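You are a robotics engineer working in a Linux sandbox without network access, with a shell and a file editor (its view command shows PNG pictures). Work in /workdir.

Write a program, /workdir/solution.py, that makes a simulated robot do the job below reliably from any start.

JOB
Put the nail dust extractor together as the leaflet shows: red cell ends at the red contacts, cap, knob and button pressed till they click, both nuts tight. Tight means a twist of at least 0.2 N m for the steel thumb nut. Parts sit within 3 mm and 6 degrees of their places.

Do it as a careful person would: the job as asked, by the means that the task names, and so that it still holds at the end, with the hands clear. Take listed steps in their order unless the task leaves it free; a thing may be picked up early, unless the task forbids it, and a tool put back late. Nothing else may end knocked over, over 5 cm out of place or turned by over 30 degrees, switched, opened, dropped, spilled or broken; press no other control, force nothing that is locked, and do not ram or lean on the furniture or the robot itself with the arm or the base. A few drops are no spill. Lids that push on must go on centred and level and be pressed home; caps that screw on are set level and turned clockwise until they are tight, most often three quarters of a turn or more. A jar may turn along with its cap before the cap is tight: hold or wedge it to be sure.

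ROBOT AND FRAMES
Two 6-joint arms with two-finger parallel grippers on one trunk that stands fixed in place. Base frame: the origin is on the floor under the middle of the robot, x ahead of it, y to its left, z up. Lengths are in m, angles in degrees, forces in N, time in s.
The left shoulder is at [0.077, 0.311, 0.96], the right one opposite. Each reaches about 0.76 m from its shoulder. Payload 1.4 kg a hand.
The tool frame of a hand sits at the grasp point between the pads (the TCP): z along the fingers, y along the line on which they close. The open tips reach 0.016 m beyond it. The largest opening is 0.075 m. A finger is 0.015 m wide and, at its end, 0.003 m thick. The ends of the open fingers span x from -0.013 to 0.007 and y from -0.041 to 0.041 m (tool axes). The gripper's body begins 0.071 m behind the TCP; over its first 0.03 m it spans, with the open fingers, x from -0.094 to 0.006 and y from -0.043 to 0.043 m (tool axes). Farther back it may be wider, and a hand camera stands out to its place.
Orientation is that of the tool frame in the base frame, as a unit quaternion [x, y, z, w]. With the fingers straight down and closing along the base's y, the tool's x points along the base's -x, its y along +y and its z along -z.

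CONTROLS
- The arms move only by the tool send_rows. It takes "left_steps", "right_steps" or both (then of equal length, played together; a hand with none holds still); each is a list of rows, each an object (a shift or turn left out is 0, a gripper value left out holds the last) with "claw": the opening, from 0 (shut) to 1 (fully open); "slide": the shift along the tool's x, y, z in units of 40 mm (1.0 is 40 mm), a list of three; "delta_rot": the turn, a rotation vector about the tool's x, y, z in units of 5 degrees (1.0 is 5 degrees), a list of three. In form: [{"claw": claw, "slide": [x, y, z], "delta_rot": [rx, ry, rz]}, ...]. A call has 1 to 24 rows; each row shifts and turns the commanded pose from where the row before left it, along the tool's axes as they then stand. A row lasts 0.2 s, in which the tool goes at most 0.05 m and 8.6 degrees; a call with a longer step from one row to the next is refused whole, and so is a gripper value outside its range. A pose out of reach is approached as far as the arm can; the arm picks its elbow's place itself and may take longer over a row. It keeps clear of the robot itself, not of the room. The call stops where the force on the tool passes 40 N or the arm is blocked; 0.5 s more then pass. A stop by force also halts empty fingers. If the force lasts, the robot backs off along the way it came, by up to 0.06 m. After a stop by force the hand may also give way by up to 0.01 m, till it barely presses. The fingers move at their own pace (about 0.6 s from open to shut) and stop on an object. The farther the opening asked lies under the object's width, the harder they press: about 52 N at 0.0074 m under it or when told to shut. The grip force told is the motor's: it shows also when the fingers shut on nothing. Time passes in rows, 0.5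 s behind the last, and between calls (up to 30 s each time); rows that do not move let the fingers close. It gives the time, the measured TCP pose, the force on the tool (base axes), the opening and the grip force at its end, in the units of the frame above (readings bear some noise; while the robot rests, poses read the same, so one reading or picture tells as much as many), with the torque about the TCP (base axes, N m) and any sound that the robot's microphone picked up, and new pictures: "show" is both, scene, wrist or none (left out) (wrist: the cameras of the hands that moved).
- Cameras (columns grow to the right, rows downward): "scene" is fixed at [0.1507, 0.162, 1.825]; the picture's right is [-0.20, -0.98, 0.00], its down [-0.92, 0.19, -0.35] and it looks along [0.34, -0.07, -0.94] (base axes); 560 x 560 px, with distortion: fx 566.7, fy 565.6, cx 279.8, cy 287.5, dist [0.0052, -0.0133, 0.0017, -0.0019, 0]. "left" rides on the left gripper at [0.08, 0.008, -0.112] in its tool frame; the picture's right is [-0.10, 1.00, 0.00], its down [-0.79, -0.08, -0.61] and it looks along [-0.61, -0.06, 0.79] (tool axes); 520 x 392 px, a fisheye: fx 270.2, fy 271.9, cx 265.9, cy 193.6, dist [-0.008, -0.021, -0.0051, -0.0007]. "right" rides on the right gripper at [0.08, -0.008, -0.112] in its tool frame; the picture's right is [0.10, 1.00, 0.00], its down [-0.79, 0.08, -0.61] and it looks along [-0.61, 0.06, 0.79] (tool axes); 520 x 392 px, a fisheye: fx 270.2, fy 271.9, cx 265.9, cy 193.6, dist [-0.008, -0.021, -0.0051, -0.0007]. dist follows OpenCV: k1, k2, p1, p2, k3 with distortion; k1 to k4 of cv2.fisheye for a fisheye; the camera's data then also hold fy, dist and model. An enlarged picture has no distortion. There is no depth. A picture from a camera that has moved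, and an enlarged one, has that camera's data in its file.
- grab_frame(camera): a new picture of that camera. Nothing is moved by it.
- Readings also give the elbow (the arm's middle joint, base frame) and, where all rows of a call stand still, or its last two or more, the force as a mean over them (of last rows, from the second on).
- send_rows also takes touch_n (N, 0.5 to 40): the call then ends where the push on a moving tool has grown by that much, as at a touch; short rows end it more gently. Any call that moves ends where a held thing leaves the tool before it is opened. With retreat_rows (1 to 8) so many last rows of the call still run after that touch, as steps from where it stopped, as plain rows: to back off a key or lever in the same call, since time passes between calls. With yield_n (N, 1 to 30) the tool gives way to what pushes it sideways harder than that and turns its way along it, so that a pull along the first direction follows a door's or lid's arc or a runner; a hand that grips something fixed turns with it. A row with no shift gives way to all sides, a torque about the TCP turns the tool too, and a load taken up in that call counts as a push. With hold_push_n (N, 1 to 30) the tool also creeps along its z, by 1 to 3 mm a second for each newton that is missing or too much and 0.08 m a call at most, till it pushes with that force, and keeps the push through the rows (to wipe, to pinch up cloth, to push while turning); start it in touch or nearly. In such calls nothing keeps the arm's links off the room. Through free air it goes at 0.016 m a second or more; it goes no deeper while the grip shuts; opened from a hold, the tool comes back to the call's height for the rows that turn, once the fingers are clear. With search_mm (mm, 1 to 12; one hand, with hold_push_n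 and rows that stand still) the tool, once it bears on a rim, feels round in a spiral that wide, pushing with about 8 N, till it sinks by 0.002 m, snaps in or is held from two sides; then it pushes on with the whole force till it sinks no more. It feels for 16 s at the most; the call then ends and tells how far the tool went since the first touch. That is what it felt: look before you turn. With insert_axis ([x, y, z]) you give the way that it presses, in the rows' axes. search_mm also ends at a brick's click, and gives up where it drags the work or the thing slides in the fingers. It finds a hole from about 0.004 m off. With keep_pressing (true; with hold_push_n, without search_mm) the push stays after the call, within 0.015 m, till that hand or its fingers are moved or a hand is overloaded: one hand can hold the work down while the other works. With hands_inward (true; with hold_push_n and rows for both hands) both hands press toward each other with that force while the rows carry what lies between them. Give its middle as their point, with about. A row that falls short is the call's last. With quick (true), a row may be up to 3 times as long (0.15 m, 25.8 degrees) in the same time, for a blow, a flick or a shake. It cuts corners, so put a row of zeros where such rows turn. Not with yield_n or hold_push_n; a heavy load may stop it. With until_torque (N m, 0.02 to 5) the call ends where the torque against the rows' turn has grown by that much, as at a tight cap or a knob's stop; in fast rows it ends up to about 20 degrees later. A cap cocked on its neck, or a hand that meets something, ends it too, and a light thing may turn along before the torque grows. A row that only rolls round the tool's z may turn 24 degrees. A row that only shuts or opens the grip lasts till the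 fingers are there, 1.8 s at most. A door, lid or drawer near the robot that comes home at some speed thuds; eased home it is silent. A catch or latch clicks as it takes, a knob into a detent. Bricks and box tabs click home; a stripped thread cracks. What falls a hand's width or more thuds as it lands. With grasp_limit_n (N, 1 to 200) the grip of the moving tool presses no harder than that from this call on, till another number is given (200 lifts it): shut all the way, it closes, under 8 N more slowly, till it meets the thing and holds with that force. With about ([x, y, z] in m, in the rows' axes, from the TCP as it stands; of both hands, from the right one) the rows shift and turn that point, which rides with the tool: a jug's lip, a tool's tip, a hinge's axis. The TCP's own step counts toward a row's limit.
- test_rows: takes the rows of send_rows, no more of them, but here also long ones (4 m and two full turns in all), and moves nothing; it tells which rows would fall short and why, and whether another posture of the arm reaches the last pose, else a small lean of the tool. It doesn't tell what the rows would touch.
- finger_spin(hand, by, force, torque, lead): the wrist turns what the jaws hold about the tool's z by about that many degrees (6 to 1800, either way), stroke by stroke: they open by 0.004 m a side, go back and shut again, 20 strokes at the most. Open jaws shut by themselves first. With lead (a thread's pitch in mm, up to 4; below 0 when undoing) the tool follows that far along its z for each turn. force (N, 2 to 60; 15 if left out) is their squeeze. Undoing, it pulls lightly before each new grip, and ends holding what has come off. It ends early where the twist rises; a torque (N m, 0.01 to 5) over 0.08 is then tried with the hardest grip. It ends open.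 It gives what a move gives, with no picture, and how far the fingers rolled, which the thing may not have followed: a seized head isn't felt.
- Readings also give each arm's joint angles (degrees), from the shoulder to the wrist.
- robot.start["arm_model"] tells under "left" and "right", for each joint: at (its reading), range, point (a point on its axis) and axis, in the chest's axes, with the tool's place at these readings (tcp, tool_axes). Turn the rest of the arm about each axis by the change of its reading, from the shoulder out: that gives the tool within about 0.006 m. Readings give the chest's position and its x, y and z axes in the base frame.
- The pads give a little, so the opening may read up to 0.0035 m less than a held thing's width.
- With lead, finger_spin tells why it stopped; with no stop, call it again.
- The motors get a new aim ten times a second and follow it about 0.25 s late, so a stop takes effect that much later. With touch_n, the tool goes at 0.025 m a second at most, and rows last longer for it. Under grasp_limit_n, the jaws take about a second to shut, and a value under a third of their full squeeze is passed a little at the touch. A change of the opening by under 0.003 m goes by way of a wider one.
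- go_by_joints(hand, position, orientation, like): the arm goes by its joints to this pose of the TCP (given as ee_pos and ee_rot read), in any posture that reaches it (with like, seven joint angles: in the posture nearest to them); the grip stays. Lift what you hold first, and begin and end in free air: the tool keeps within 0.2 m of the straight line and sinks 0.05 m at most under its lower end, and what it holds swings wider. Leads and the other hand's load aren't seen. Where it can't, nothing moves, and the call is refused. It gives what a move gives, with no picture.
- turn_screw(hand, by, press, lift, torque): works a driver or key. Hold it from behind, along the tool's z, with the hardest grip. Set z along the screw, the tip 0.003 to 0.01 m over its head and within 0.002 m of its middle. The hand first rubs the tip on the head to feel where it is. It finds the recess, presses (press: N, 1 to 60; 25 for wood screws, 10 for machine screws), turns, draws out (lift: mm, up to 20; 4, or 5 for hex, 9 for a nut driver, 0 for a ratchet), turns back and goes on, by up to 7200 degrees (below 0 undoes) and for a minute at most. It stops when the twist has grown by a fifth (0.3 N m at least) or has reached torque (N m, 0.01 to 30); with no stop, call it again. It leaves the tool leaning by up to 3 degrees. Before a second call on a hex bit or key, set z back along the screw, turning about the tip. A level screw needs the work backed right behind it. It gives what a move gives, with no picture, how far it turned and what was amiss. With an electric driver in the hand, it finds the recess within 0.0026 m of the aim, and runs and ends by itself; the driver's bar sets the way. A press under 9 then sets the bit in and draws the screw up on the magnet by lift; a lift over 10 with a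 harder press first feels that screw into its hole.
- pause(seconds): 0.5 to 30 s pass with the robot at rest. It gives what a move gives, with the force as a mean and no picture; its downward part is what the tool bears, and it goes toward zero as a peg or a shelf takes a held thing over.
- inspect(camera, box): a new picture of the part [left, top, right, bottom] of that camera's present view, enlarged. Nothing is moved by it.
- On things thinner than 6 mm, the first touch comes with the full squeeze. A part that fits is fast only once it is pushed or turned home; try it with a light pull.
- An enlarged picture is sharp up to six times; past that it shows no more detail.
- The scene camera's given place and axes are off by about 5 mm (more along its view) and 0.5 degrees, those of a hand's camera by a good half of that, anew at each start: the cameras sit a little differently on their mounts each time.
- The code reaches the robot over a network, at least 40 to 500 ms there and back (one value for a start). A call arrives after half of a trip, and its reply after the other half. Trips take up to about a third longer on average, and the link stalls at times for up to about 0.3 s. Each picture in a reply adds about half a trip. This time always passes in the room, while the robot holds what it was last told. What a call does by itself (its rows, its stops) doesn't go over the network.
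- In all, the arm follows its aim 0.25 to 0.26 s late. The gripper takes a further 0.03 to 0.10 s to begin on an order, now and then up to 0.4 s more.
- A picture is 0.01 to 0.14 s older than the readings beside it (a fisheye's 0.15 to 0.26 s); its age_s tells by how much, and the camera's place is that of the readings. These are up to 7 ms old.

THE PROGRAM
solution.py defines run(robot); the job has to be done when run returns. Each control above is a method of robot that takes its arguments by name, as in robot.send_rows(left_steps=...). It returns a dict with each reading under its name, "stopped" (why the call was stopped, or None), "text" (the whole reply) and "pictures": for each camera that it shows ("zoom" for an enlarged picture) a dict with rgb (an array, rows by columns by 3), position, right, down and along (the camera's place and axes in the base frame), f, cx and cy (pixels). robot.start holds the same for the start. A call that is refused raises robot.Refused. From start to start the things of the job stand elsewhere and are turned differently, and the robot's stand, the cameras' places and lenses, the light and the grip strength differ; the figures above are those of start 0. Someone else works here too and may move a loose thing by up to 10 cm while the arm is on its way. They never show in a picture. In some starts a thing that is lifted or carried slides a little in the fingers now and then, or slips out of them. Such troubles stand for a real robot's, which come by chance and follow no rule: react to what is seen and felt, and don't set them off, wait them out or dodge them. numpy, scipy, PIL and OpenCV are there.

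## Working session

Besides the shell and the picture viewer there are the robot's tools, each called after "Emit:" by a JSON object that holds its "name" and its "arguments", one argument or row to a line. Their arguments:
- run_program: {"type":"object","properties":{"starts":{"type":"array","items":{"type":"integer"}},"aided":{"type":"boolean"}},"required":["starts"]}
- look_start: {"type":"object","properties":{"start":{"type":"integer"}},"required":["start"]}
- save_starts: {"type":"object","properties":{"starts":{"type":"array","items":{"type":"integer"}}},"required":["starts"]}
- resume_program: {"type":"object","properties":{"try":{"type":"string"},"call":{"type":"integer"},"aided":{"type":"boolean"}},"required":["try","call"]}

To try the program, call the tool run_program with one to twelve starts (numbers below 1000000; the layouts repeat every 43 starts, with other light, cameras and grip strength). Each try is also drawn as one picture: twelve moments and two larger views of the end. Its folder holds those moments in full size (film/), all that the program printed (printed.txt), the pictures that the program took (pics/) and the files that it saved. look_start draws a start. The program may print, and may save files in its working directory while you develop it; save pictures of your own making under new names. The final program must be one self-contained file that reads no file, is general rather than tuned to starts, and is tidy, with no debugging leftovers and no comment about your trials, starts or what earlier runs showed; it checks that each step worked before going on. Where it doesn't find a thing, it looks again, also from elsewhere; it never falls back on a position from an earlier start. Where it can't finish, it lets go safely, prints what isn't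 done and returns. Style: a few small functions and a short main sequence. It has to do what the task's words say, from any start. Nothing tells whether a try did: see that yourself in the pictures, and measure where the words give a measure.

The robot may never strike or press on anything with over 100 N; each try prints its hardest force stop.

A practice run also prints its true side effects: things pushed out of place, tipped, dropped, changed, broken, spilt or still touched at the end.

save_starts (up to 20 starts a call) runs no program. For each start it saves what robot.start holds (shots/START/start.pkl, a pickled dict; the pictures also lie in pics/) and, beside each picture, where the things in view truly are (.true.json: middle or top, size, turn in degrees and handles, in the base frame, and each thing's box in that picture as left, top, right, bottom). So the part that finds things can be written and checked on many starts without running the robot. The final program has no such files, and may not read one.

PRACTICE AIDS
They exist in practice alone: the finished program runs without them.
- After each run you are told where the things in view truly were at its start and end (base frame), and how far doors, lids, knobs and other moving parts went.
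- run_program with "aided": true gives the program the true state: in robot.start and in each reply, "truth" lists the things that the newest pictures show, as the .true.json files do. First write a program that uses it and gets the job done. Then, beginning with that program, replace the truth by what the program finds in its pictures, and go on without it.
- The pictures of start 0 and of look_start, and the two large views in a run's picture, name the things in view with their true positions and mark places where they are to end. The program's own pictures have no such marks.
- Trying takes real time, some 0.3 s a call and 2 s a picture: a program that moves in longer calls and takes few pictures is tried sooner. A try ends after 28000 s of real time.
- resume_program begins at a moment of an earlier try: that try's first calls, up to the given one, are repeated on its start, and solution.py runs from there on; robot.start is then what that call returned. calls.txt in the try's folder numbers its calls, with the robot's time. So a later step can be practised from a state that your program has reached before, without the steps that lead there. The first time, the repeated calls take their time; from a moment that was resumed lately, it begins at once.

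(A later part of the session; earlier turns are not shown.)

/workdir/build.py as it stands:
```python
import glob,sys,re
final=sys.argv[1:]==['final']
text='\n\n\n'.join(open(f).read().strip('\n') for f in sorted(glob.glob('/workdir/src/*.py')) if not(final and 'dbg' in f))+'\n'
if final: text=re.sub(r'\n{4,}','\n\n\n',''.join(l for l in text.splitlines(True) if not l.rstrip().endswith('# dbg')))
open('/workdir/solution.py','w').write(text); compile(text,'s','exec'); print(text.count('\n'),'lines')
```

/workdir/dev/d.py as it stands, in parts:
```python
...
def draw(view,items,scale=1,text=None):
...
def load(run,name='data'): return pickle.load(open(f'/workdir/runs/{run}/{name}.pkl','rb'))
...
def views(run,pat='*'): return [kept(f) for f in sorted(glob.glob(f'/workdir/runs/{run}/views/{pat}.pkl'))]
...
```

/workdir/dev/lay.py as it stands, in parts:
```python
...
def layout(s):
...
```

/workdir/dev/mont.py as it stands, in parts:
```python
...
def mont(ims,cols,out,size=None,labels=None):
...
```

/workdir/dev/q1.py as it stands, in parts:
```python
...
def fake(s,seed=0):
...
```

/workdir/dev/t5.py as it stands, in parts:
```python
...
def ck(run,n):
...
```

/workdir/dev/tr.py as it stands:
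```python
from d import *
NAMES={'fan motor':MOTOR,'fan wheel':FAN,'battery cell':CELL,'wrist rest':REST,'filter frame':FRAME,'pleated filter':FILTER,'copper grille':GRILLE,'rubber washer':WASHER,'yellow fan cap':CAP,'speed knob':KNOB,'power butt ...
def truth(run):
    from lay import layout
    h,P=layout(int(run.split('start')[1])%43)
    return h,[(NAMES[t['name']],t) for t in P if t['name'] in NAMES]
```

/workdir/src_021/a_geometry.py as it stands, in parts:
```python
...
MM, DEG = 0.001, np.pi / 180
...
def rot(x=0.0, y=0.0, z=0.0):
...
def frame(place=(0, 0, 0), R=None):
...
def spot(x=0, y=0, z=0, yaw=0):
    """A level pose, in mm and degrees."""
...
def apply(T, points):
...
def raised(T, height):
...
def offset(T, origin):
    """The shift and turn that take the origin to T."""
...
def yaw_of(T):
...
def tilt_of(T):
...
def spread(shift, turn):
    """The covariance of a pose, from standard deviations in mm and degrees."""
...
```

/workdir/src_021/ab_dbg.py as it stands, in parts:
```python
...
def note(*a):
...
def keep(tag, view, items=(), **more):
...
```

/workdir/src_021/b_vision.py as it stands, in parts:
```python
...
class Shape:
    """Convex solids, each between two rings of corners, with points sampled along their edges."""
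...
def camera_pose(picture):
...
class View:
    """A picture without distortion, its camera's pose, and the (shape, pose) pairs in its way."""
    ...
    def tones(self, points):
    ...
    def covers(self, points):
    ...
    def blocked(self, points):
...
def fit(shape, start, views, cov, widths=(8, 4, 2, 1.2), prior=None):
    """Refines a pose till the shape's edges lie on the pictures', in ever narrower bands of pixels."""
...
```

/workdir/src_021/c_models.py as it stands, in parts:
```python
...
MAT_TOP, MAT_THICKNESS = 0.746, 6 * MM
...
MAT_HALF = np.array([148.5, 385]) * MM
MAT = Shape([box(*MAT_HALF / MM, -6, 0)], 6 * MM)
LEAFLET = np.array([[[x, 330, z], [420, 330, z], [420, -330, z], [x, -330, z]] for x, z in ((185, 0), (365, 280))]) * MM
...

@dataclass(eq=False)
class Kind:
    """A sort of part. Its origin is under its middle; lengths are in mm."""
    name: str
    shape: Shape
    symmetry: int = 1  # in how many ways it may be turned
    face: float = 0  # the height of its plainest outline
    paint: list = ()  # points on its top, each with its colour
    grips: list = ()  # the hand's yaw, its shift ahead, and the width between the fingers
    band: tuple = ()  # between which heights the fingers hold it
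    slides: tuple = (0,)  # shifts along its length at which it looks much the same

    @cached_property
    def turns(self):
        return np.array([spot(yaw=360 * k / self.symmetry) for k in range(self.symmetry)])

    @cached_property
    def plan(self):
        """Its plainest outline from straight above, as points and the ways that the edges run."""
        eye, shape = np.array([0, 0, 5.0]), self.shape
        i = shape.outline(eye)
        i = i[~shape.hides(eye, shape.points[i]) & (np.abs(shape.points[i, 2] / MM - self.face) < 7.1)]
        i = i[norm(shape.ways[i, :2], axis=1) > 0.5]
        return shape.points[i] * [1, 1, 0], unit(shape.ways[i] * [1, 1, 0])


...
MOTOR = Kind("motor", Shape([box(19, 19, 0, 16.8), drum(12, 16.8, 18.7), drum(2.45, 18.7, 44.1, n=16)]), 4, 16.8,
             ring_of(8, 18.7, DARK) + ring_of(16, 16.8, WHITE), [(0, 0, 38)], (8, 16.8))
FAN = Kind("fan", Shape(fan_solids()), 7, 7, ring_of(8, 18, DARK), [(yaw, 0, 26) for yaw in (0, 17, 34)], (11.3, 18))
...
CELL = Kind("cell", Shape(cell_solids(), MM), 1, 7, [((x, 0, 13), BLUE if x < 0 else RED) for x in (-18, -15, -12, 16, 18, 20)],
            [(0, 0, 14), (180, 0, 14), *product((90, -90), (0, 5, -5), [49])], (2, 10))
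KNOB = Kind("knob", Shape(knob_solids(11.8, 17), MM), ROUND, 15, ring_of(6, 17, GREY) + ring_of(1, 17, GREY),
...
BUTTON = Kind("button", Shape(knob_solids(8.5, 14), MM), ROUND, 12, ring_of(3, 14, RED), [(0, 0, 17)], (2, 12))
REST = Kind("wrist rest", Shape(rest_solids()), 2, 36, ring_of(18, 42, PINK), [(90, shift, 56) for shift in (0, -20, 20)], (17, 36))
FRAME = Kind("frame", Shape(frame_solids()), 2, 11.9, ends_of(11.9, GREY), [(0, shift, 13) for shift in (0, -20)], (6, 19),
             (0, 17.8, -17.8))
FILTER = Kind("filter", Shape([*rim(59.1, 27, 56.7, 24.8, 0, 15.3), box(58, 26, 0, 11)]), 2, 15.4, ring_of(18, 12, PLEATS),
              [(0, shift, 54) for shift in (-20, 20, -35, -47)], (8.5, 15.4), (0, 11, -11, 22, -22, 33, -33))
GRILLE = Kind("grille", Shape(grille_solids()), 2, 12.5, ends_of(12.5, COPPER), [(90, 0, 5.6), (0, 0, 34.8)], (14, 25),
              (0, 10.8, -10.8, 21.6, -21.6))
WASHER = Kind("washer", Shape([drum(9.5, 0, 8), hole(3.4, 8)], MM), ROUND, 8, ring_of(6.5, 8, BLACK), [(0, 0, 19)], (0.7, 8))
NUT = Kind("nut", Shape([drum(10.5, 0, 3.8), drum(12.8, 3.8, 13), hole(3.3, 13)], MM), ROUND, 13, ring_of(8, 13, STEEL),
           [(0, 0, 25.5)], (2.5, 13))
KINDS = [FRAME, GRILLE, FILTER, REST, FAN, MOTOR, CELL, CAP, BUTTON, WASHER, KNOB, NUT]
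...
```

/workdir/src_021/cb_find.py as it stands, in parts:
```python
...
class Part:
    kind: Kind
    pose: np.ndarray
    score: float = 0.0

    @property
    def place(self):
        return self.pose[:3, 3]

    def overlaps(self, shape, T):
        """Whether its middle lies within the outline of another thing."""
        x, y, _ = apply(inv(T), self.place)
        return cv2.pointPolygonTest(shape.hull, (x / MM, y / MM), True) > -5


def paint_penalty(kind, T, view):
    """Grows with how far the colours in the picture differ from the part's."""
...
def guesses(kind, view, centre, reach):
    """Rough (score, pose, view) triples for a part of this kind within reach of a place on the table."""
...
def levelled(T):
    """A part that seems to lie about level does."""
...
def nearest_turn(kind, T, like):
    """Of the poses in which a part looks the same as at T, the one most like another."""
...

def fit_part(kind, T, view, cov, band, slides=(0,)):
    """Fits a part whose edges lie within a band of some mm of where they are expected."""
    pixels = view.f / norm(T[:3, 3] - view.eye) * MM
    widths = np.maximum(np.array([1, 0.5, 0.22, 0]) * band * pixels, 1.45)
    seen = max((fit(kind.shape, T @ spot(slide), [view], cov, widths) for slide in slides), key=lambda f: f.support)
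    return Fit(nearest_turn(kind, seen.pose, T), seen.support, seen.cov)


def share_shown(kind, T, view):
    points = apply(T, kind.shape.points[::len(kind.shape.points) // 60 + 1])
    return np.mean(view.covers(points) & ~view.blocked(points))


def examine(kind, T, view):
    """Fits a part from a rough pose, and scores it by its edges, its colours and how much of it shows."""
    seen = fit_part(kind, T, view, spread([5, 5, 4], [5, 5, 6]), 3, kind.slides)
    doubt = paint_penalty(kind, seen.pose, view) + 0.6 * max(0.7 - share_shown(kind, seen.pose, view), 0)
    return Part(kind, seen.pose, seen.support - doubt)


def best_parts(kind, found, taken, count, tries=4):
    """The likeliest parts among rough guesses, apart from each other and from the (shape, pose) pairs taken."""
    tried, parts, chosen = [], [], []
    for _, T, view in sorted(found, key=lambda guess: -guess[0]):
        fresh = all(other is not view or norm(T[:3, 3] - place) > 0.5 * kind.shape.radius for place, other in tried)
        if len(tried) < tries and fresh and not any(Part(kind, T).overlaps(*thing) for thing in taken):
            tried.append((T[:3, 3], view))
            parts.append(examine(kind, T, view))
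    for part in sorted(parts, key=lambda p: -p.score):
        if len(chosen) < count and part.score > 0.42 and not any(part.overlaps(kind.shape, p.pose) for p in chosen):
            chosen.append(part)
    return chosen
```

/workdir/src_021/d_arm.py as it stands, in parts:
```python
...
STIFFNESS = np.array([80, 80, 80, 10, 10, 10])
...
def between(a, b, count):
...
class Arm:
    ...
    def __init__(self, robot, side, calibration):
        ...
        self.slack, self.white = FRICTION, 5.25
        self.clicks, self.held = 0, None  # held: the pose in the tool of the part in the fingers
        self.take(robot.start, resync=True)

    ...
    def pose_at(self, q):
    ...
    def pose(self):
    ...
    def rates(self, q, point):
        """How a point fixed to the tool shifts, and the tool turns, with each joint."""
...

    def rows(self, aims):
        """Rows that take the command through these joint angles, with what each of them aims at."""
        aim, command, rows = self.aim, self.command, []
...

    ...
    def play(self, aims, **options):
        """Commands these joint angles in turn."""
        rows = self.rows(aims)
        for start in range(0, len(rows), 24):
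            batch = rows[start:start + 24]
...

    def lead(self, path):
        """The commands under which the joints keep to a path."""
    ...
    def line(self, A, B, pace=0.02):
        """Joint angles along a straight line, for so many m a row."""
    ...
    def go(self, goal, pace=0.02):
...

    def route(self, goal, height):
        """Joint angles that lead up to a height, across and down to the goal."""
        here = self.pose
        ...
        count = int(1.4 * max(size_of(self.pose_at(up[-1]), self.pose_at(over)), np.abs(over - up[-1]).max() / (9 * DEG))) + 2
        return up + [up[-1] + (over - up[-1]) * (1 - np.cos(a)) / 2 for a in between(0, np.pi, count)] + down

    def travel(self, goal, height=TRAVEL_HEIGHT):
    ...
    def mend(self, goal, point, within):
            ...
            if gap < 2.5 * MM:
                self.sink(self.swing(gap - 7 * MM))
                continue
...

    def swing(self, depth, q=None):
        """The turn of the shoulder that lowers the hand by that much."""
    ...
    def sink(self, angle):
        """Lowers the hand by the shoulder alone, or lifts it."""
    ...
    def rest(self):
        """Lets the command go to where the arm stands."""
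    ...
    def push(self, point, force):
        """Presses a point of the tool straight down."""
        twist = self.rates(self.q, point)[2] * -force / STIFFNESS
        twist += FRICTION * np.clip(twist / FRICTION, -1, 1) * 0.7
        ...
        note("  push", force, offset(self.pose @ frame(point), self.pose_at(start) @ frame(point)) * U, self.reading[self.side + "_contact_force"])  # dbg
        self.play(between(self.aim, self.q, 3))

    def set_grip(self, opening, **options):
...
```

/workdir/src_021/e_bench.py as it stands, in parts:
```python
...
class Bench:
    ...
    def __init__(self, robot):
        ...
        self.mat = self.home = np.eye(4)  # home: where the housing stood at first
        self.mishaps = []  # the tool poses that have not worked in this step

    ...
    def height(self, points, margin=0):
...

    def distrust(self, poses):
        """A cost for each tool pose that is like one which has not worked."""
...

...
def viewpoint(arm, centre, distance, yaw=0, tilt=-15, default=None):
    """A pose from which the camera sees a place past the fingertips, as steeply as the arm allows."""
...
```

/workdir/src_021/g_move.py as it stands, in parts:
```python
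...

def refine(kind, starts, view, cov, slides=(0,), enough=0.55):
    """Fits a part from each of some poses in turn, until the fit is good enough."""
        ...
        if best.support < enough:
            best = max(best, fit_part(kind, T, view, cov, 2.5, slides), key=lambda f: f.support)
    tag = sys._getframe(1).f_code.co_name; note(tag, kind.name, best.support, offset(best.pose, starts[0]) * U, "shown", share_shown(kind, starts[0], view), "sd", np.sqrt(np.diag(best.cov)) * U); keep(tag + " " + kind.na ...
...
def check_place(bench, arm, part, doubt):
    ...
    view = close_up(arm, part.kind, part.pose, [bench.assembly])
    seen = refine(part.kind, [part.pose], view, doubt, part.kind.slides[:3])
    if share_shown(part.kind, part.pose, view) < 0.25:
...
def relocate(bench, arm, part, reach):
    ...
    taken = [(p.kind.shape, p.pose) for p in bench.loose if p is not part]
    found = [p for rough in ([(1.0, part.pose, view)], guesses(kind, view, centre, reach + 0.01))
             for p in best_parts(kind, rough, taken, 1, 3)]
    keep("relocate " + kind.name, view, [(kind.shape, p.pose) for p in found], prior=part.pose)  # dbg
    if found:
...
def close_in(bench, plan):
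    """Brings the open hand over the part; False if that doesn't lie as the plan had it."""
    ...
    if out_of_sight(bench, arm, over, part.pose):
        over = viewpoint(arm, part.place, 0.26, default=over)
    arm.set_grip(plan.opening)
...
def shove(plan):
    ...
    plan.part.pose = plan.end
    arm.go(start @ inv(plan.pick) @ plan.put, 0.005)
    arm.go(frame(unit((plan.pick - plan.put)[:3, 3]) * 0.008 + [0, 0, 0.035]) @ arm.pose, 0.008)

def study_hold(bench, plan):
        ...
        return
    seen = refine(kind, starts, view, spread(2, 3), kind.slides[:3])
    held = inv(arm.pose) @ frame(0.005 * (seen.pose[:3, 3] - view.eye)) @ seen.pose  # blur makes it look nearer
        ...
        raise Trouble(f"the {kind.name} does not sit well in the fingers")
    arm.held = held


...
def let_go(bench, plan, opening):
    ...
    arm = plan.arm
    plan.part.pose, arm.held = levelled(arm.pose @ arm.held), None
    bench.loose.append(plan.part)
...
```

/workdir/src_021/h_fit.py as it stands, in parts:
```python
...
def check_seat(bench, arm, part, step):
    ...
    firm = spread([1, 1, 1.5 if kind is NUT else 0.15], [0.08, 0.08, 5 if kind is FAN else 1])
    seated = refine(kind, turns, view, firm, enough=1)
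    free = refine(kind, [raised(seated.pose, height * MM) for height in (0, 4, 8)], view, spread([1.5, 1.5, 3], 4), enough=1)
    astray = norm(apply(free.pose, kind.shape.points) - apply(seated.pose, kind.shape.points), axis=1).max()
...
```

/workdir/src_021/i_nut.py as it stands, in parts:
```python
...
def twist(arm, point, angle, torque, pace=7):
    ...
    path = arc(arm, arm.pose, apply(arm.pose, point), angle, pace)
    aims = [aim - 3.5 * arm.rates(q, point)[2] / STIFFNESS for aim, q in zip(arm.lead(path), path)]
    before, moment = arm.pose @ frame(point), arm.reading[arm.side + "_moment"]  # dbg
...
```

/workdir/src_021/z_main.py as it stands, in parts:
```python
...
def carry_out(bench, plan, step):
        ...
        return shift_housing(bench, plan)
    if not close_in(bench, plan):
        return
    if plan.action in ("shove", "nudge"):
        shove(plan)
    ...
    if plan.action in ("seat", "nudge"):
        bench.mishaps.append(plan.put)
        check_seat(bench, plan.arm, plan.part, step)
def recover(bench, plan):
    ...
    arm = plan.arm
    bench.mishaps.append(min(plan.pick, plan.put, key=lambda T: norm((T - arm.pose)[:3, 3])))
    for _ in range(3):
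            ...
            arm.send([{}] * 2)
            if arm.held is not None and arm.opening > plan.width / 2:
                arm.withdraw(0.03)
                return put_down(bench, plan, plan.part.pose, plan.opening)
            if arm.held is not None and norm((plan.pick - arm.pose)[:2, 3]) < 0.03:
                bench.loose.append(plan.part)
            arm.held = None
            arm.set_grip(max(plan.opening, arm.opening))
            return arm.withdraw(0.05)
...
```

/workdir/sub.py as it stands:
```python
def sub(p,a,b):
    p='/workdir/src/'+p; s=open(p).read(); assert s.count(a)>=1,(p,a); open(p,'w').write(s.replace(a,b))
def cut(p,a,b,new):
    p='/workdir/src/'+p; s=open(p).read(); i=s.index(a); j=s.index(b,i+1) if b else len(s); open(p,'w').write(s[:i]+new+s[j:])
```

View /tmp/m.png

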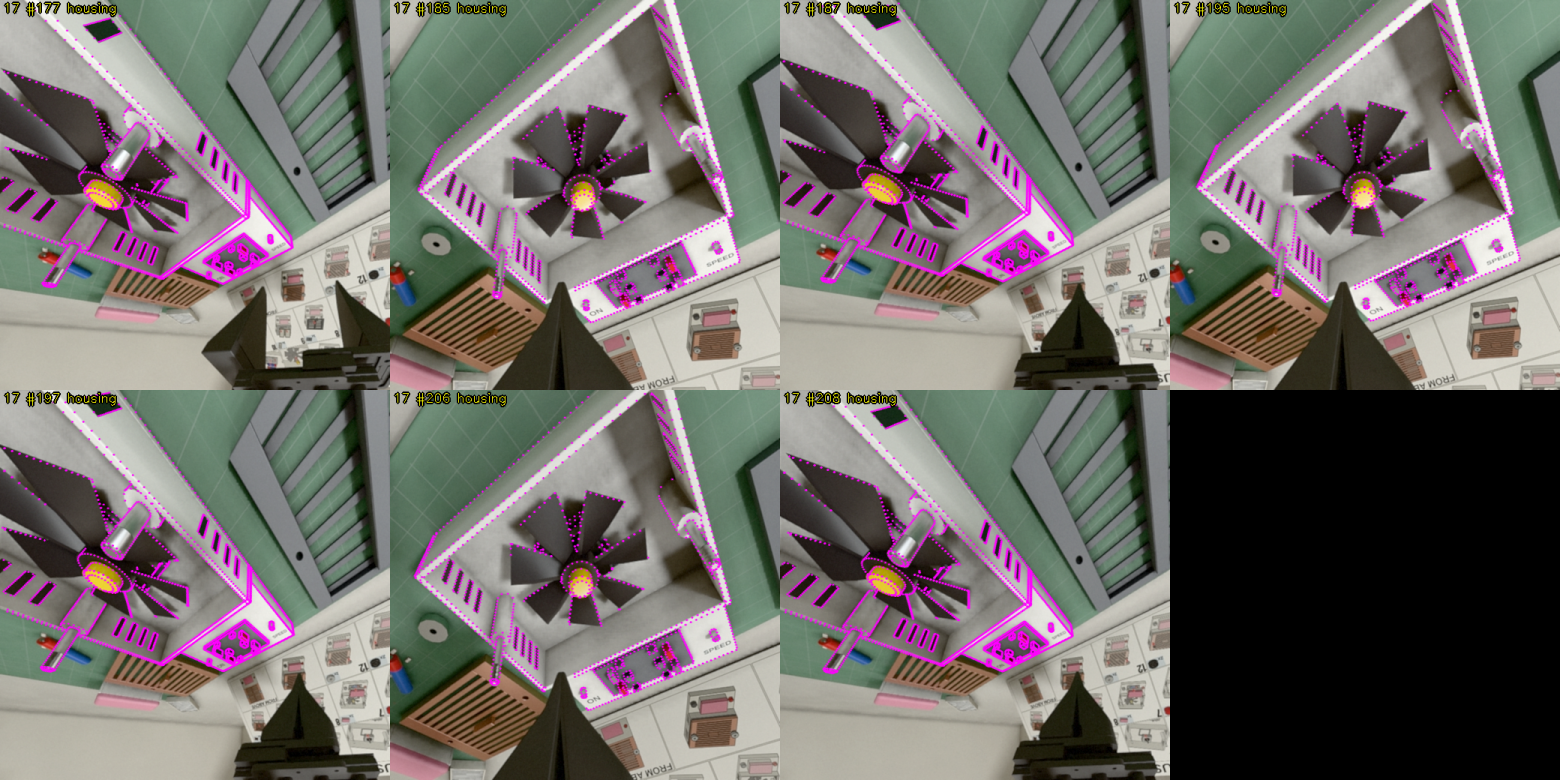

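```bash
cd /workdir/dev; pkill -f q1.py; export OPENBLAS_NUM_THREADS=1 OMP_NUM_THREADS=1; (timeout 560 python q1.py 28 35 37 22 33 34 24 25 23 29 > /tmp/q1_a.txt 2>&1 &); timeout 560 python q1.py 26 27 30 36 38 39 40 42 32 31 41 > /tmp/q1_b.txt 2>&1; cat /tmp/q1_a.txt /tmp/q1_b.txt
```

```text
28 44s cap: se5l45(0s) | fra: se5l45(0s) | fil: se6r45K(2s) | fil: FAIL(12s) | nut: re8r10 se6l40(24s)
35 47s cel: se8r30(31s) | cel: se4r15(0s) | wri: se4r25(0s)
37 15s cel: se4r30(1s) | fil: re6r25 se2l30(1s) | fil: sh10l40 se5l40(3s) | gri: re8r30 se4l45(3s) | nut: se5l35(2s) | nut: se5r40(1s)
22 70s was: FAIL(60s)
33 37s fil: se5r35K(1s) | fil: sh10l40 se4l30(3s) | was: sh11l30H[-12. -23.  -8.] se4l35(22s) | nut: se5r40(4s)
34 15s fil: re7r45K se1r20(5s) | nut: se5r40(2s)
24 10s cel: se4r15(1s)
25 22s cel: re7r15 se2l15(13s) | fil: se8r45K(2s)
23 7s fil: se5l35(0s)
29 50s was: re7r5 se2r20(38s)
26 54s was: se4r0(16s)
27 65s cel: re3l10 se0r5(6s) | cel: se4l5(2s) | was: sh3r0 re5r5 se1l5(39s) | was: sh6l40 se2l20(10s)
30 26s mot: re4l15 se0l5(3s) | cel: se4l5(2s)
36 15s was: se5r10(3s)
38 10s 
39 9s nut: se4r35(4s)
40 13s gri: se4r45(0s)
42 37s cel: re6r5K se3r5(24s)
32 23s mot: se4l15(1s)
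```

```bash
cd /workdir; cat /tmp/q1_b.txt | tail -3
```

```text
40 13s gri: se4r45(0s)
42 37s cel: re6r5K se3r5(24s)
32 23s mot: se4l15(1s)
```

```bash
cd /workdir; cat > /tmp/e1.py <<'E'
from sub import sub, cut
# --- payload, lifted route, lift in mend, integral drive
f='src/d_arm.py'
sub(f,'''        self.clicks, self.held = 0, None  # held: the pose in the tool of the part in the fingers
''','''        self.clicks, self.load, self.held = 0, None, None  # the kind of part in the fingers, and its pose in the tool
''')
sub(f,'''    def rows(self, aims):
''','''    def give(self, q, force, point=(0, 0, 0)):
        """How far the joints yield to a force that presses a point of the tool down."""
        return self.rates(q, point)[2] * -force / STIFFNESS

    def rows(self, aims):
''')
sub(f,'''        """Commands these joint angles in turn."""
        rows = self.rows(aims)
''','''        """Commands these joint angles in turn, and beyond them what it takes to bear the load."""
        rows = self.rows([aim - self.give(aim, self.load.weight) for aim in aims] if self.load else aims)
''')
sub(f,'''        return up + [up[-1] + (over - up[-1]) * (1 - np.cos(a)) / 2 for a in between(0, np.pi, count)] + down
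''','''        across = [up[-1] + (over - up[-1]) * (1 - np.cos(a)) / 2 for a in between(0, np.pi, count)]
        return up + [self.lifted(q, height - 0.035) for q in across[:-1]] + [over] + down
''')
sub(f,'''    def route(self, goal, height):
''','''    def drive(self, goal):
        """Goes along a line against a drag, leading each joint the farther the more it trails."""
        path, extra = self.line(self.pose, goal, 0.004), 0
        aims = self.lead(path)
        for end in (min(k, len(path)) for k in range(3, len(path) + 20, 3)):
            self.play([aim + extra for aim in aims[end - 3:end][-1 if end == len(path) else 0:] + [aims[end - 1]] * 2])
            extra = np.clip(extra + 0.8 * (path[end - 1] - self.q), -12 * DEG, 12 * DEG)
            note("  drive", end, len(path), extra / DEG, offset(self.pose, goal)[:3] / MM)  # dbg
            if end == len(path) and norm((self.pose - goal)[:3, 3]) < 4 * MM:
                break
        self.rest()

    def lifted(self, q, floor):
        """The joints with the shoulder raised till the fingers and what they hold are above a height."""
        points = apply(self.held, self.load.shape.points) if self.load else np.array([[0, 0, 0.016]])
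        return q + np.eye(6)[1] * self.swing(min(apply(self.pose_at(q), points)[:, 2].min() - floor, 0), q)

    def route(self, goal, height):
''')
sub(f,'self.sink(self.swing(gap - 7 * MM))','self.sink(self.swing(gap - (7 + 2 * attempt) * MM))')
sub(f,'twist = self.rates(self.q, point)[2] * -force / STIFFNESS','twist = self.give(self.q, force, point)')
sub(f,'''        self.play(between(self.aim, self.q, 3))
''','''        self.play(between(start + twist, self.q, 3))
''')
sub('src/i_nut.py','aims = [aim - 3.5 * arm.rates(q, point)[2] / STIFFNESS for aim, q','aims = [aim + arm.give(q, 3.5, point) for aim, q')
f='src/c_models.py'
sub(f,'''    slides: tuple = (0,)  # shifts along its length at which it looks much the same
''','''    weight: float = 0  # in N
    slides: tuple = (0,)  # shifts along its length at which it looks much the same
    border: list = ()  # points on a bright border, each with a darker one beside it
''')
sub(f,'[(0, 0, 38)], (8, 16.8))','[(0, 0, 38)], (8, 16.8), 1.0)')
sub(f,'[49])], (2, 10))','[49])], (2, 10), 0.3)')
sub(f,'for shift in (0, -20, 20)], (17, 36))','for shift in (0, -20, 20)],\n            (17, 36), 0.5)')
sub(f,'''(6, 19),
             (0, 17.8, -17.8))''','''(6, 19),
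             1.3, (0, 17.8, -17.8))''')
sub(f,'(8.5, 15.4), (0, 11, -11, 22, -22, 33, -33))','''(8.5, 15.4), 0.4, (0, 4, -4, 8, -8, 12, -12, 22, -22, 33, -33),
              [((57.9 * s, y, 15.3), (55 * s, y, 14)) for s in (1, -1) for y in range(-18, 19, 9)]
              + [((x, 25.9 * s, 15.3), (x, 23 * s, 14)) for s in (1, -1) for x in (-54, -50, 50, 54)])''')
sub(f,'''(14, 25),
              (0, 10.8''','''(14, 25),
              1.2, (0, 10.8''')
sub(f,'[(0, 0, 25.5)], (2.5, 13))','[(0, 0, 25.5)], (2.5, 13), 0.4)')
f='src/cb_find.py'
cut(f,'def fit_part(','def share_shown','''def border_shown(kind, T, view):
    """How well the picture bears out the part's bright border, from 0 to 1."""
    bright, dark = apply(T, np.reshape(kind.border, (-1, 2, 3)) * MM).transpose(1, 0, 2)
    shown = view.covers(bright) & ~view.blocked(bright) & ~view.blocked(dark)
    return np.clip((view.tones(bright) - view.tones(dark)).mean(1) / 0.2, 0, 1)[shown].mean() if shown.any() else 1


def fit_part(kind, T, view, cov, band, slide):
    """Fits a part whose edges lie within a band of some mm of where they are expected, or that has slid by some."""
    pixels = view.f / norm(T[:3, 3] - view.eye) * MM
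    widths = np.maximum(np.array([1, 0.5, 0.22, 0]) * band * pixels, 1.45)
    fits = [fit(kind.shape, T @ spot(x), [view], cov, widths) for x in kind.slides if abs(x) <= slide]
    for seen in fits:
        seen.pose = nearest_turn(kind, seen.pose, T)
        seen.support *= 0.6 + 0.4 * border_shown(kind, seen.pose, view) if kind.border else 1
    return max(fits, key=lambda f: f.support)


''')
sub(f,'spread([5, 5, 4], [5, 5, 6]), 3, kind.slides)','spread([5, 5, 2.5], [5, 5, 6]), 3, 40)')
f='src/g_move.py'
sub(f,'def refine(kind, starts, view, cov, slides=(0,), enough=0.55):','def refine(kind, starts, view, cov, slide=18, enough=0.55):')
sub(f,'fit_part(kind, T, view, cov, 2.5, slides)','fit_part(kind, T, view, cov, 2.5, slide)')
sub(f,'view, doubt, part.kind.slides[:3])','view, doubt)')
sub(f,'view, spread(2, 3), kind.slides[:3])','view, spread(2, 3))')
sub(f,'''    keep("relocate " + kind.name''','''    found += [examine(kind, T, view) for p in found[:1] or [part] for T in bench.tipped(p)]
    found = [p for p in found if p.score > LIKELY]
    keep("relocate " + kind.name''')
sub('src/cb_find.py','part.score > 0.42','part.score > LIKELY')
sub('src/cb_find.py','''@dataclass(eq=False)
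class Part:''','''LIKELY = 0.42  # the score from which a part counts as found


@dataclass(eq=False)
class Part:''')
sub(f,'over = viewpoint(arm, part.place, 0.26, default=over)','over = viewpoint(arm, part.place, 0.33, default=over)')
sub(f,'''    arm.go(start @ inv(plan.pick) @ plan.put, 0.005)
''','''    arm.drive(start @ inv(plan.pick) @ plan.put)
''')
sub(f,'''    arm.held = held
    bench.loose.remove(part)''','''    arm.load, arm.held = kind, held
    bench.loose.remove(part)''')
sub(f,'plan.part.pose, arm.held = levelled(arm.pose @ arm.held), None','plan.part.pose, arm.load = levelled(arm.pose @ arm.held), None')
f='src/h_fit.py'
sub(f,'seated = refine(kind, turns, view, firm, enough=1)','seated = refine(kind, turns, view, firm, slide=0, enough=1)')
sub(f,'spread([1.5, 1.5, 3], 4), enough=1)','spread([1.5, 1.5, 3], 4), 8, enough=1)')
f='src/e_bench.py'
sub(f,'self.mishaps = []  # the tool poses that have not worked in this step','self.mishaps = []  # the tool poses that have not worked in this step, each with a cost')
cut(f,'    def distrust(self','    @property\n    def assembly','''    def tipped(self, part):
        """The poses in which a small part may lean on the mat's edge."""
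        place, shape = apply(inv(self.mat), part.place)[:2], part.kind.shape
        beyond = np.abs(place) - MAT_HALF
        axis = np.cross([0, 0, 1], self.mat[:3, beyond.argmax()]) * np.sign(place[beyond.argmax()])
        middle = spot(z=shape.height / MM / 2)
        for tilt in (12, 24, 36) if abs(beyond.max()) < shape.radius + 6 * MM and shape.radius < 0.03 else ():
            T = frame((part.pose @ middle)[:3, 3], rot(*axis * tilt * DEG) @ rot(z=yaw_of(part.pose))) @ inv(middle)
            yield raised(T, MAT_TOP - MAT_THICKNESS - apply(T, shape.points)[:, 2].min())

    def distrust(self, poses):
        """A cost for each tool pose that is like one which has not worked."""
        return sum(cost * (norm(poses[:, :3, 3] - T[:3, 3], axis=1) < 0.02) * (norm(poses[:, :3, :3] - T[:3, :3], axis=(1, 2)) < 0.4)
                   for T, cost in self.mishaps)

''')
f='src/z_main.py'
sub(f,'''    if not close_in(bench, plan):
        return
''','''    if not close_in(bench, plan):
        return bench.mishaps.append((plan.pick, min(0.5 * len(bench.mishaps), 3)))
''')
sub(f,'bench.mishaps.append(plan.put)','bench.mishaps.append((plan.put, 3))')
sub(f,'bench.mishaps.append(min(plan.pick, plan.put, key=lambda T: norm((T - arm.pose)[:3, 3])))','bench.mishaps.append((min(plan.pick, plan.put, key=lambda T: norm((T - arm.pose)[:3, 3])), 3))')
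sub(f,'if arm.held is not None and arm.opening > plan.width / 2:','if arm.load and arm.opening > plan.width / 2:')
sub(f,'if arm.held is not None and norm((plan.pick - arm.pose)[:2, 3]) < 0.03:','if arm.load and norm((plan.pick - arm.pose)[:2, 3]) < 0.03:')
sub(f,'            arm.held = None\n','            arm.load = None\n')
E
python /tmp/e1.py; python build.py; cat > dev/t7.py <<'E'
from t5 import *
for run,n,pat,kind in (('021_start4',1228,'*relocate_nut*',NUT),('021_start16',706,'*relocate_washer*',WASHER)):
    b=ck(run,n)['bench']; ims=[]
    for k in views(run,pat)[1:12]:
        v=k['view']; part=Part(kind,k['prior']); centre=np.r_[part.place[:2],MAT_TOP-2*MM]
        found=[p for rough in ([(1.0,part.pose,v)],guesses(kind,v,centre,.035)) for p in best_parts(kind,rough,[],1,3)]
        n0=len(found); found+=[examine(kind,T,v) for p in found[:1] or [part] for T in b.tipped(p)]
        if not found: print('none'); continue
        p=max(found,key=lambda p:p.score)
        print(k['name'],n0,'%.2f'%p.score,(p.place*1e3).round(),'tilt %.0f'%(tilt_of(p.pose)/DEG),[(round(p.score,2),round(tilt_of(p.pose)/DEG)) for p in found])
E
cd dev; timeout 200 python t7.py 2>&1 | sed 's/np.float64//g'
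```

```text
1997 lines
Traceback (most recent call last):
  File "/workdir/dev/t7.py", line 7, in <module>
    n0=len(found); found+=[examine(kind,T,v) for p in found[:1] or [part] for T in b.tipped(p)]
                                                                                   ^^^^^^^^
AttributeError: 'Bench' object has no attribute 'tipped'Traceback (most recent call last):
  File "/tmp/e1.py", line 4, in <module>
    sub(f,'''        self.clicks, self.held = 0, None  # held: the pose in the tool of the part in the fingers
    ~~~^^^^^^^^^^^^^^^^^^^^^^^^^^^^^^^^^^^^^^^^^^^^^^^^^^^^^^^^^^^^^^^^^^^^^^^^^^^^^^^^^^^^^^^^^^^^^^^^^^^^^^^
    ''','''        self.clicks, self.load, self.held = 0, None, None  # the kind of part in the fingers, and its pose in the tool
    ^^^^^^^^^^^^^^^^^^^^^^^^^^^^^^^^^^^^^^^^^^^^^^^^^^^^^^^^^^^^^^^^^^^^^^^^^^^^^^^^^^^^^^^^^^^^^^^^^^^^^^^^^^^^^^^^^^^^^^^^^^^^^
    ''')
    ^^^^
  File "/workdir/sub.py", line 2, in sub
    p='/workdir/src/'+p; s=open(p).read(); assert s.count(a)>=1,(p,a); open(p,'w').write(s.replace(a,b))
                           ~~~~^^^
FileNotFoundError: [Errno 2] No such file or directory: '/workdir/src/src/d_arm.py'
```

```bash
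cd /workdir; sed -i "s#'src/#'#g" /tmp/e1.py; PYTHONPATH=. python /tmp/e1.py; python build.py; cd dev; timeout 200 python t7.py 2>&1 | sed 's/np.float64//g'
```

```text
2049 lines
start4 293_relocate_nut 2 0.65 [ 362. -216.  745.] tilt 0 [((0.65), 0), ((0.65), 0)]
start4 344_relocate_nut 0 0.55 [ 243. -116.  743.] tilt 33 [((0.53), 32), ((0.55), 33), ((0.55), 33)]
start4 345_relocate_nut 0 0.48 [ 243. -117.  743.] tilt 33 [((0.48), 33), ((0.47), 33), ((0.47), 33)]
start4 346_relocate_nut 0 0.42 [ 242. -118.  745.] tilt 34 [((0.41), 29), ((0.41), 32), ((0.42), 34)]
start4 347_relocate_nut 0 0.49 [ 242. -116.  743.] tilt 32 [((0.28), 21), ((0.49), 32), ((0.49), 33)]
start4 348_relocate_nut 0 0.48 [ 242. -117.  743.] tilt 33 [((0.48), 33), ((0.48), 33), ((0.46), 33)]
start4 349_relocate_nut 0 0.40 [ 242. -119.  743.] tilt 31 [((0.4), 28), ((0.4), 31), ((0.4), 34)]
start4 350_relocate_nut 0 0.48 [ 242. -116.  743.] tilt 32 [((0.27), 18), ((0.48), 32), ((0.47), 33)]
start4 351_relocate_nut 0 0.47 [ 242. -117.  744.] tilt 33 [((0.46), 33), ((0.47), 33), ((0.46), 33)]
start4 352_relocate_nut 0 0.40 [ 242. -119.  743.] tilt 32 [((0.39), 29), ((0.4), 32), ((0.38), 35)]
start4 353_relocate_nut 0 0.61 [ 243. -116.  744.] tilt 33 [((0.26), 14), ((0.61), 33), ((0.6), 33)]
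start16 218_relocate_washer 0 0.46 [256.   1. 747.] tilt 22 [((0.43), 18), ((0.44), 19), ((0.46), 22)]
start16 219_relocate_washer 0 0.29 [256.   1. 746.] tilt 22 [((0.26), 17), ((0.28), 21), ((0.29), 22)]
start16 220_relocate_washer 2 0.49 [255.   1. 746.] tilt 20 [((0.48), 20), ((0.46), 17), ((0.46), 18), ((0.48), 19), ((0.49), 20)]
start16 221_relocate_washer 2 0.46 [256.   1. 746.] tilt 21 [((0.46), 21), ((0.44), 13), ((0.46), 17), ((0.46), 21), ((0.46), 21)]
start16 224_relocate_washer 0 0.29 [256.   1. 747.] tilt 24 [((0.22), 15), ((0.27), 20), ((0.29), 24)]
start16 225_relocate_washer 2 0.50 [256.   1. 745.] tilt 20 [((0.49), 21), ((0.48), 18), ((0.49), 19), ((0.5), 20), ((0.5), 21)]
start16 226_relocate_washer 0 0.29 [256.   1. 746.] tilt 20 [((0.25), 16), ((0.29), 20), ((0.28), 22)]
start16 227_relocate_washer 2 0.47 [255.   0. 747.] tilt 19 [((0.47), 19), ((0.45), 15), ((0.45), 18), ((0.45), 19), ((0.46), 21)]
start16 228_relocate_washer 0 0.28 [256.   2. 744.] tilt 17 [((0.28), 17), ((0.26), 21), ((0.28), 24)]
start16 229_relocate_washer 2 0.45 [255.   0. 747.] tilt 19 [((0.45), 19), ((0.43), 16), ((0.44), 18), ((0.45), 19), ((0.44), 20)]
start16 230_relocate_washer 0 0.30 [255.   2. 746.] tilt 21 [((0.28), 18), ((0.3), 21), ((0.28), 22)]
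```

```bash
cd /workdir; cat > /tmp/e2.py <<'E'
from sub import sub, cut
f='cb_find.py'
cut(f,'def examine(','def best_parts','''def examine(bench, kind, T, view):
    """Fits a part from a rough pose, and scores it by its edges, its colours and how much of it shows."""
    seen = max((fit_part(kind, start, view, spread([5, 5, 2.5], [5, 5, 6]), 3, 40) for start in [T, *bench.tipped(kind.shape, T)]),
               key=lambda f: f.support)
    doubt = paint_penalty(kind, seen.pose, view) + 0.6 * max(0.7 - share_shown(kind, seen.pose, view), 0)
    return Part(kind, seen.pose, seen.support - doubt)


''')
sub(f,'def best_parts(kind, found','def best_parts(bench, kind, found')
sub(f,'examine(kind, T, view))','examine(bench, kind, T, view))')
f='e_bench.py'
sub(f,'best_parts(kind, found','best_parts(bench, kind, found')
sub(f,'''    def tipped(self, part):
        """The poses in which a small part may lean on the mat's edge."""
        place, shape = apply(inv(self.mat), part.place)[:2], part.kind.shape
''','''    def tipped(self, shape, pose):
        """The poses in which a small part may lean on the mat's edge."""
        place = apply(inv(self.mat), pose[:3, 3])[:2]
''')
sub(f,'for tilt in (12, 24, 36) if','for tilt in (16, 32) if')
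sub(f,'frame((part.pose @ middle)[:3, 3], rot(*axis * tilt * DEG) @ rot(z=yaw_of(part.pose)))','frame((pose @ middle)[:3, 3], rot(*axis * tilt * DEG) @ rot(z=yaw_of(pose)))')
f='g_move.py'
cut(f,'    found = [p for rough in','    keep("relocate','''    stayed = examine(bench, kind, part.pose, view)
    stayed.score += 0.05
    found = best_parts(bench, kind, guesses(kind, view, centre, reach + 0.01), taken, 1, 3) + [stayed] * (stayed.score > LIKELY)
''')
sub(f,'[stayed] * (stayed.score > LIKELY)','[stayed] * int(stayed.score > LIKELY)')
E
PYTHONPATH=. python /tmp/e2.py; python build.py; cd dev; cat q2.py | head -30; python - <<'E'
from lay import *
for s,key in ((22,'washer'),(28,'filter'),(5,'washer'),(33,'washer'),(31,'washer'),(41,'washer'),(21,'washer'),(21,'button'),(17,'housing')):
    h,P=layout(s); print(s,h['centre'],[(t['name'][-6:],t['centre'],t['yaw'],t['tilt']) for t in P if key in t['name']])
E
```

```text
2049 lines
from q1 import *
ims=[]
for s in map(int,sys.argv[1:]):
    b=fake(s); im=np.full((420,740,3),255,np.uint8); px=lambda p:np.c_[370-p[:,1]*600,480-p[:,0]*600].astype(np.int32)
    def poly(sh,T,c): cv2.polylines(im,[px(apply(T,np.c_[sh.hull[:,0]*MM,np.zeros(len(sh.hull))]))],True,c,1,cv2.LINE_AA)
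    poly(MAT,b.mat,(0,160,0)); poly(HOUSING,b.housing,(0,0,0))
    cv2.circle(im,tuple(px(apply(b.housing,np.array([[.045,0,0]])))[0]),8,(0,0,0),1)
    for B in BASE.values():
        for r in (.055,.5,.6,.65): cv2.circle(im,tuple(px(B[None])[0]),int(r*600),(200,200,200),1,cv2.LINE_AA)
    cv2.rectangle(im,tuple(px(np.array([[.162,.438]]))[0]),tuple(px(np.array([[0,-.438]]))[0]),(90,90,90),1)
    for p in b.loose:
        poly(p.kind.shape,p.pose,(0,0,255)); cv2.putText(im,p.kind.name[:3],tuple(px(p.place[None])[0]+[-10,4]),0,.4,(255,0,0),1)
    cv2.putText(im,str(s),(5,20),0,.8,(0,0,0),2); ims.append(im)
cv2.imwrite('/tmp/m.png',np.vstack([np.hstack(ims[i:i+2]) for i in range(0,len(ims),2)]))
22 [0.463, 0.07, 0.798] [('washer', [0.299, 0.259, 0.744], 152.0, 0), ('washer', [0.689, 0.317, 0.744], -59.0, 0)]
28 [0.574, -0.032, 0.798] [(' frame', [0.638, 0.18, 0.756], -90.0, 0), ('filter', [0.788, 0.402, 0.748], -27.0, 0), ('filter', [0.693, -0.468, 0.751], 20.0, 3)]
5 [0.513, 0.02, 0.798] [('washer', [0.327, -0.099, 0.744], -164.0, 0), ('washer', [0.662, 0.095, 0.748], 26.0, 34)]
33 [0.513, 0.02, 0.798] [('washer', [0.321, 0.232, 0.744], 145.0, 0), ('washer', [0.653, 0.1, 0.75], -105.0, 0)]
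31 [0.375, -0.03, 0.798] [('washer', [0.187, 0.192, 0.744], 168.0, 0), ('washer', [0.178, 0.024, 0.744], 43.0, 0)]
41 [0.371, -0.049, 0.798] [('washer', [0.176, -0.141, 0.744], -16.0, 0), ('washer', [0.188, 0.058, 0.744], -117.0, 0)]
21 [0.363, -0.03, 0.798] [('washer', [0.196, -0.172, 0.744], -56.0, 0), ('washer', [0.337, 0.324, 0.75], 47.0, 0)]
21 [0.363, -0.03, 0.798] [('button', [0.195, 0.056, 0.748], 91.0, 86)]
17 [0.525, 0.026, 0.798] []
```

```bash
cd /workdir/dev; python q2.py 22 28 5 21 31 41
```

```text
(no output)
```

View /tmp/m.png

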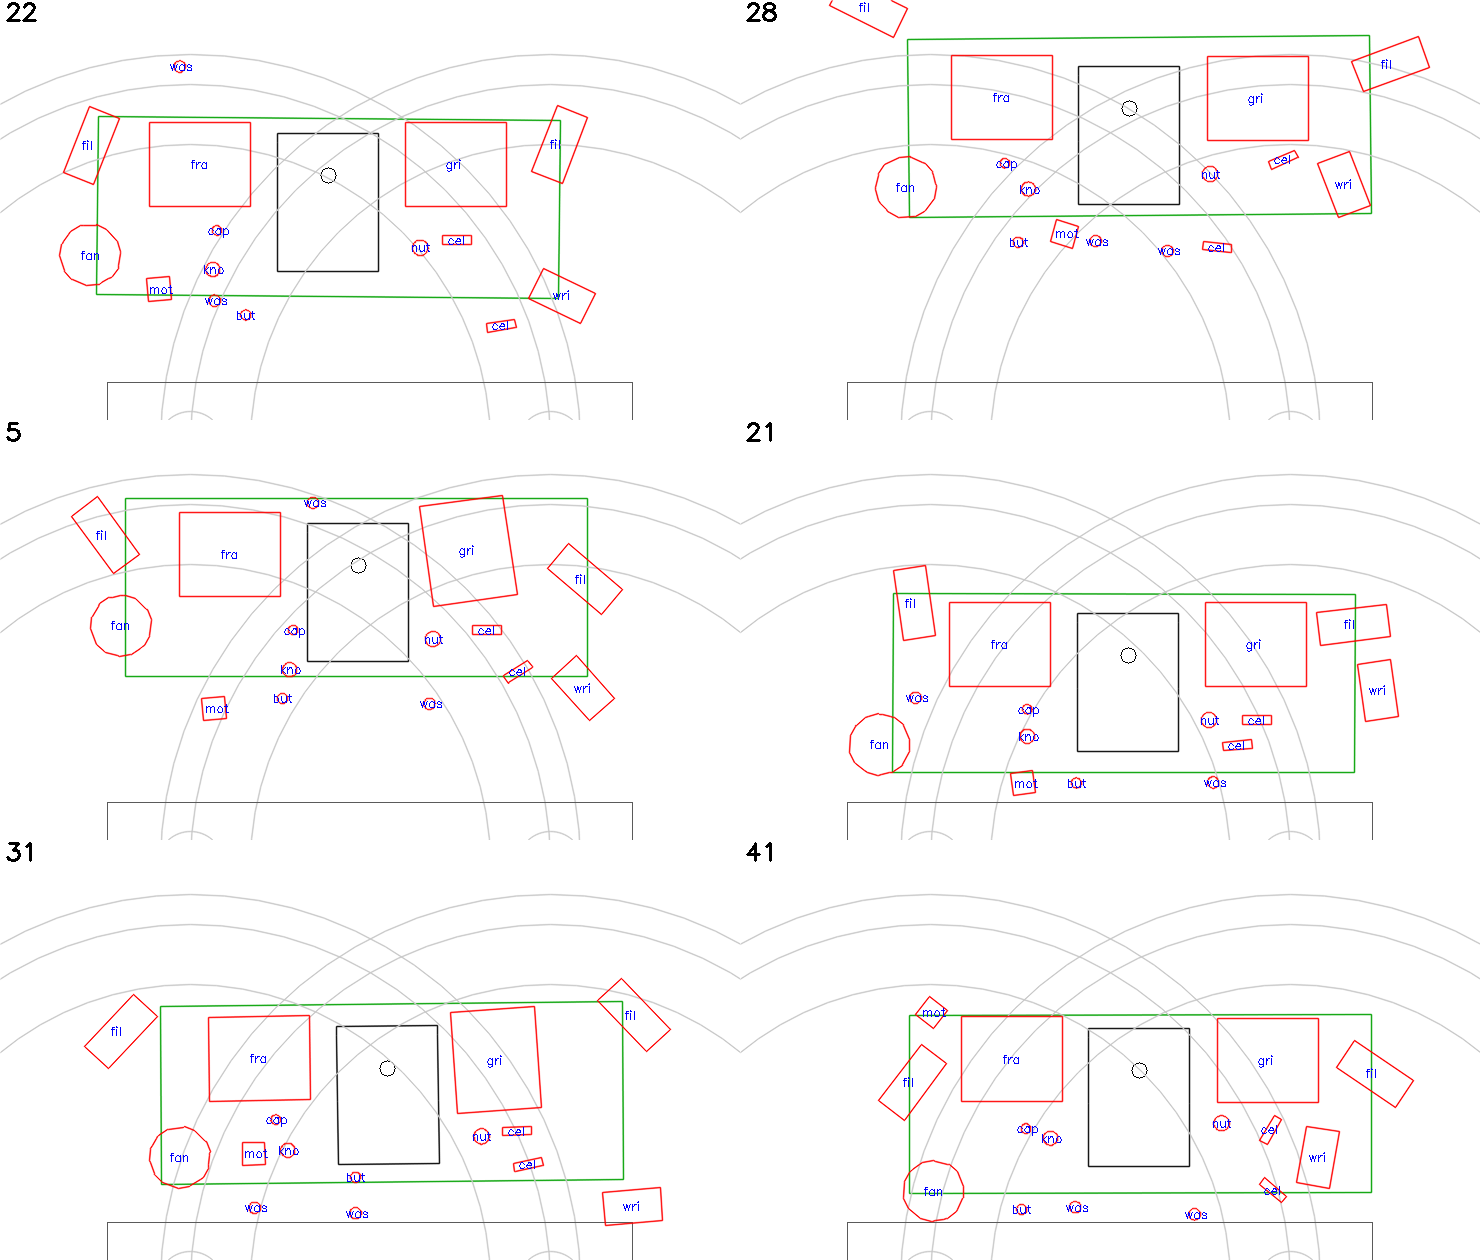

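```bash
cd /workdir/dev; cat > t8.py <<'E'
from q1 import *
import collections
c=collections.Counter()
for s in range(43):
    th={}
    for f in glob.glob(f'/workdir/shots/{s}/pics/*.true.json'):
        for t in json.load(open(f))['things']: th[t['name']]=t
    for n in th: c[n]+=1
print(c)
print([t for n,t in th.items() if n not in NAMES][:6])
ims=[]
for s in (22,28,5,33,23,37,21,35,41):
    st=pickle.load(open(f'/workdir/shots/{s}/start.pkl','rb')); b=fake(s); pic=st['pictures']['scene']; v=View(pic,camera_pose(pic))
    ims.append(draw(v,[(Shape([LEAFLET],5*MM),b.mat),(MAT,b.mat)],1,str(s)))
mont(ims,3,'/tmp/m.png',500)
E
python t8.py
```

```text
Counter({'extractor housing': 43, 'fan motor': 43, 'fan wheel': 43, 'battery cell': 43, 'wrist rest': 43, 'filter frame': 43, 'pleated filter': 43, 'copper grille': 43, 'rubber washer': 43, 'yellow fan cap': 43, 'speed knob': 43, 'power button': 43, 'steel thumb nut': 43})
[{'name': 'extractor housing', 'centre': [0.463, -0.03, 0.798], 'size': [0.168, 0.23, 0.104], 'yaw': -90.0, 'tilt': 0, 'foot_top_z': [0.746, 0.85], 'box': [116, 108, 259, 267]}]
```

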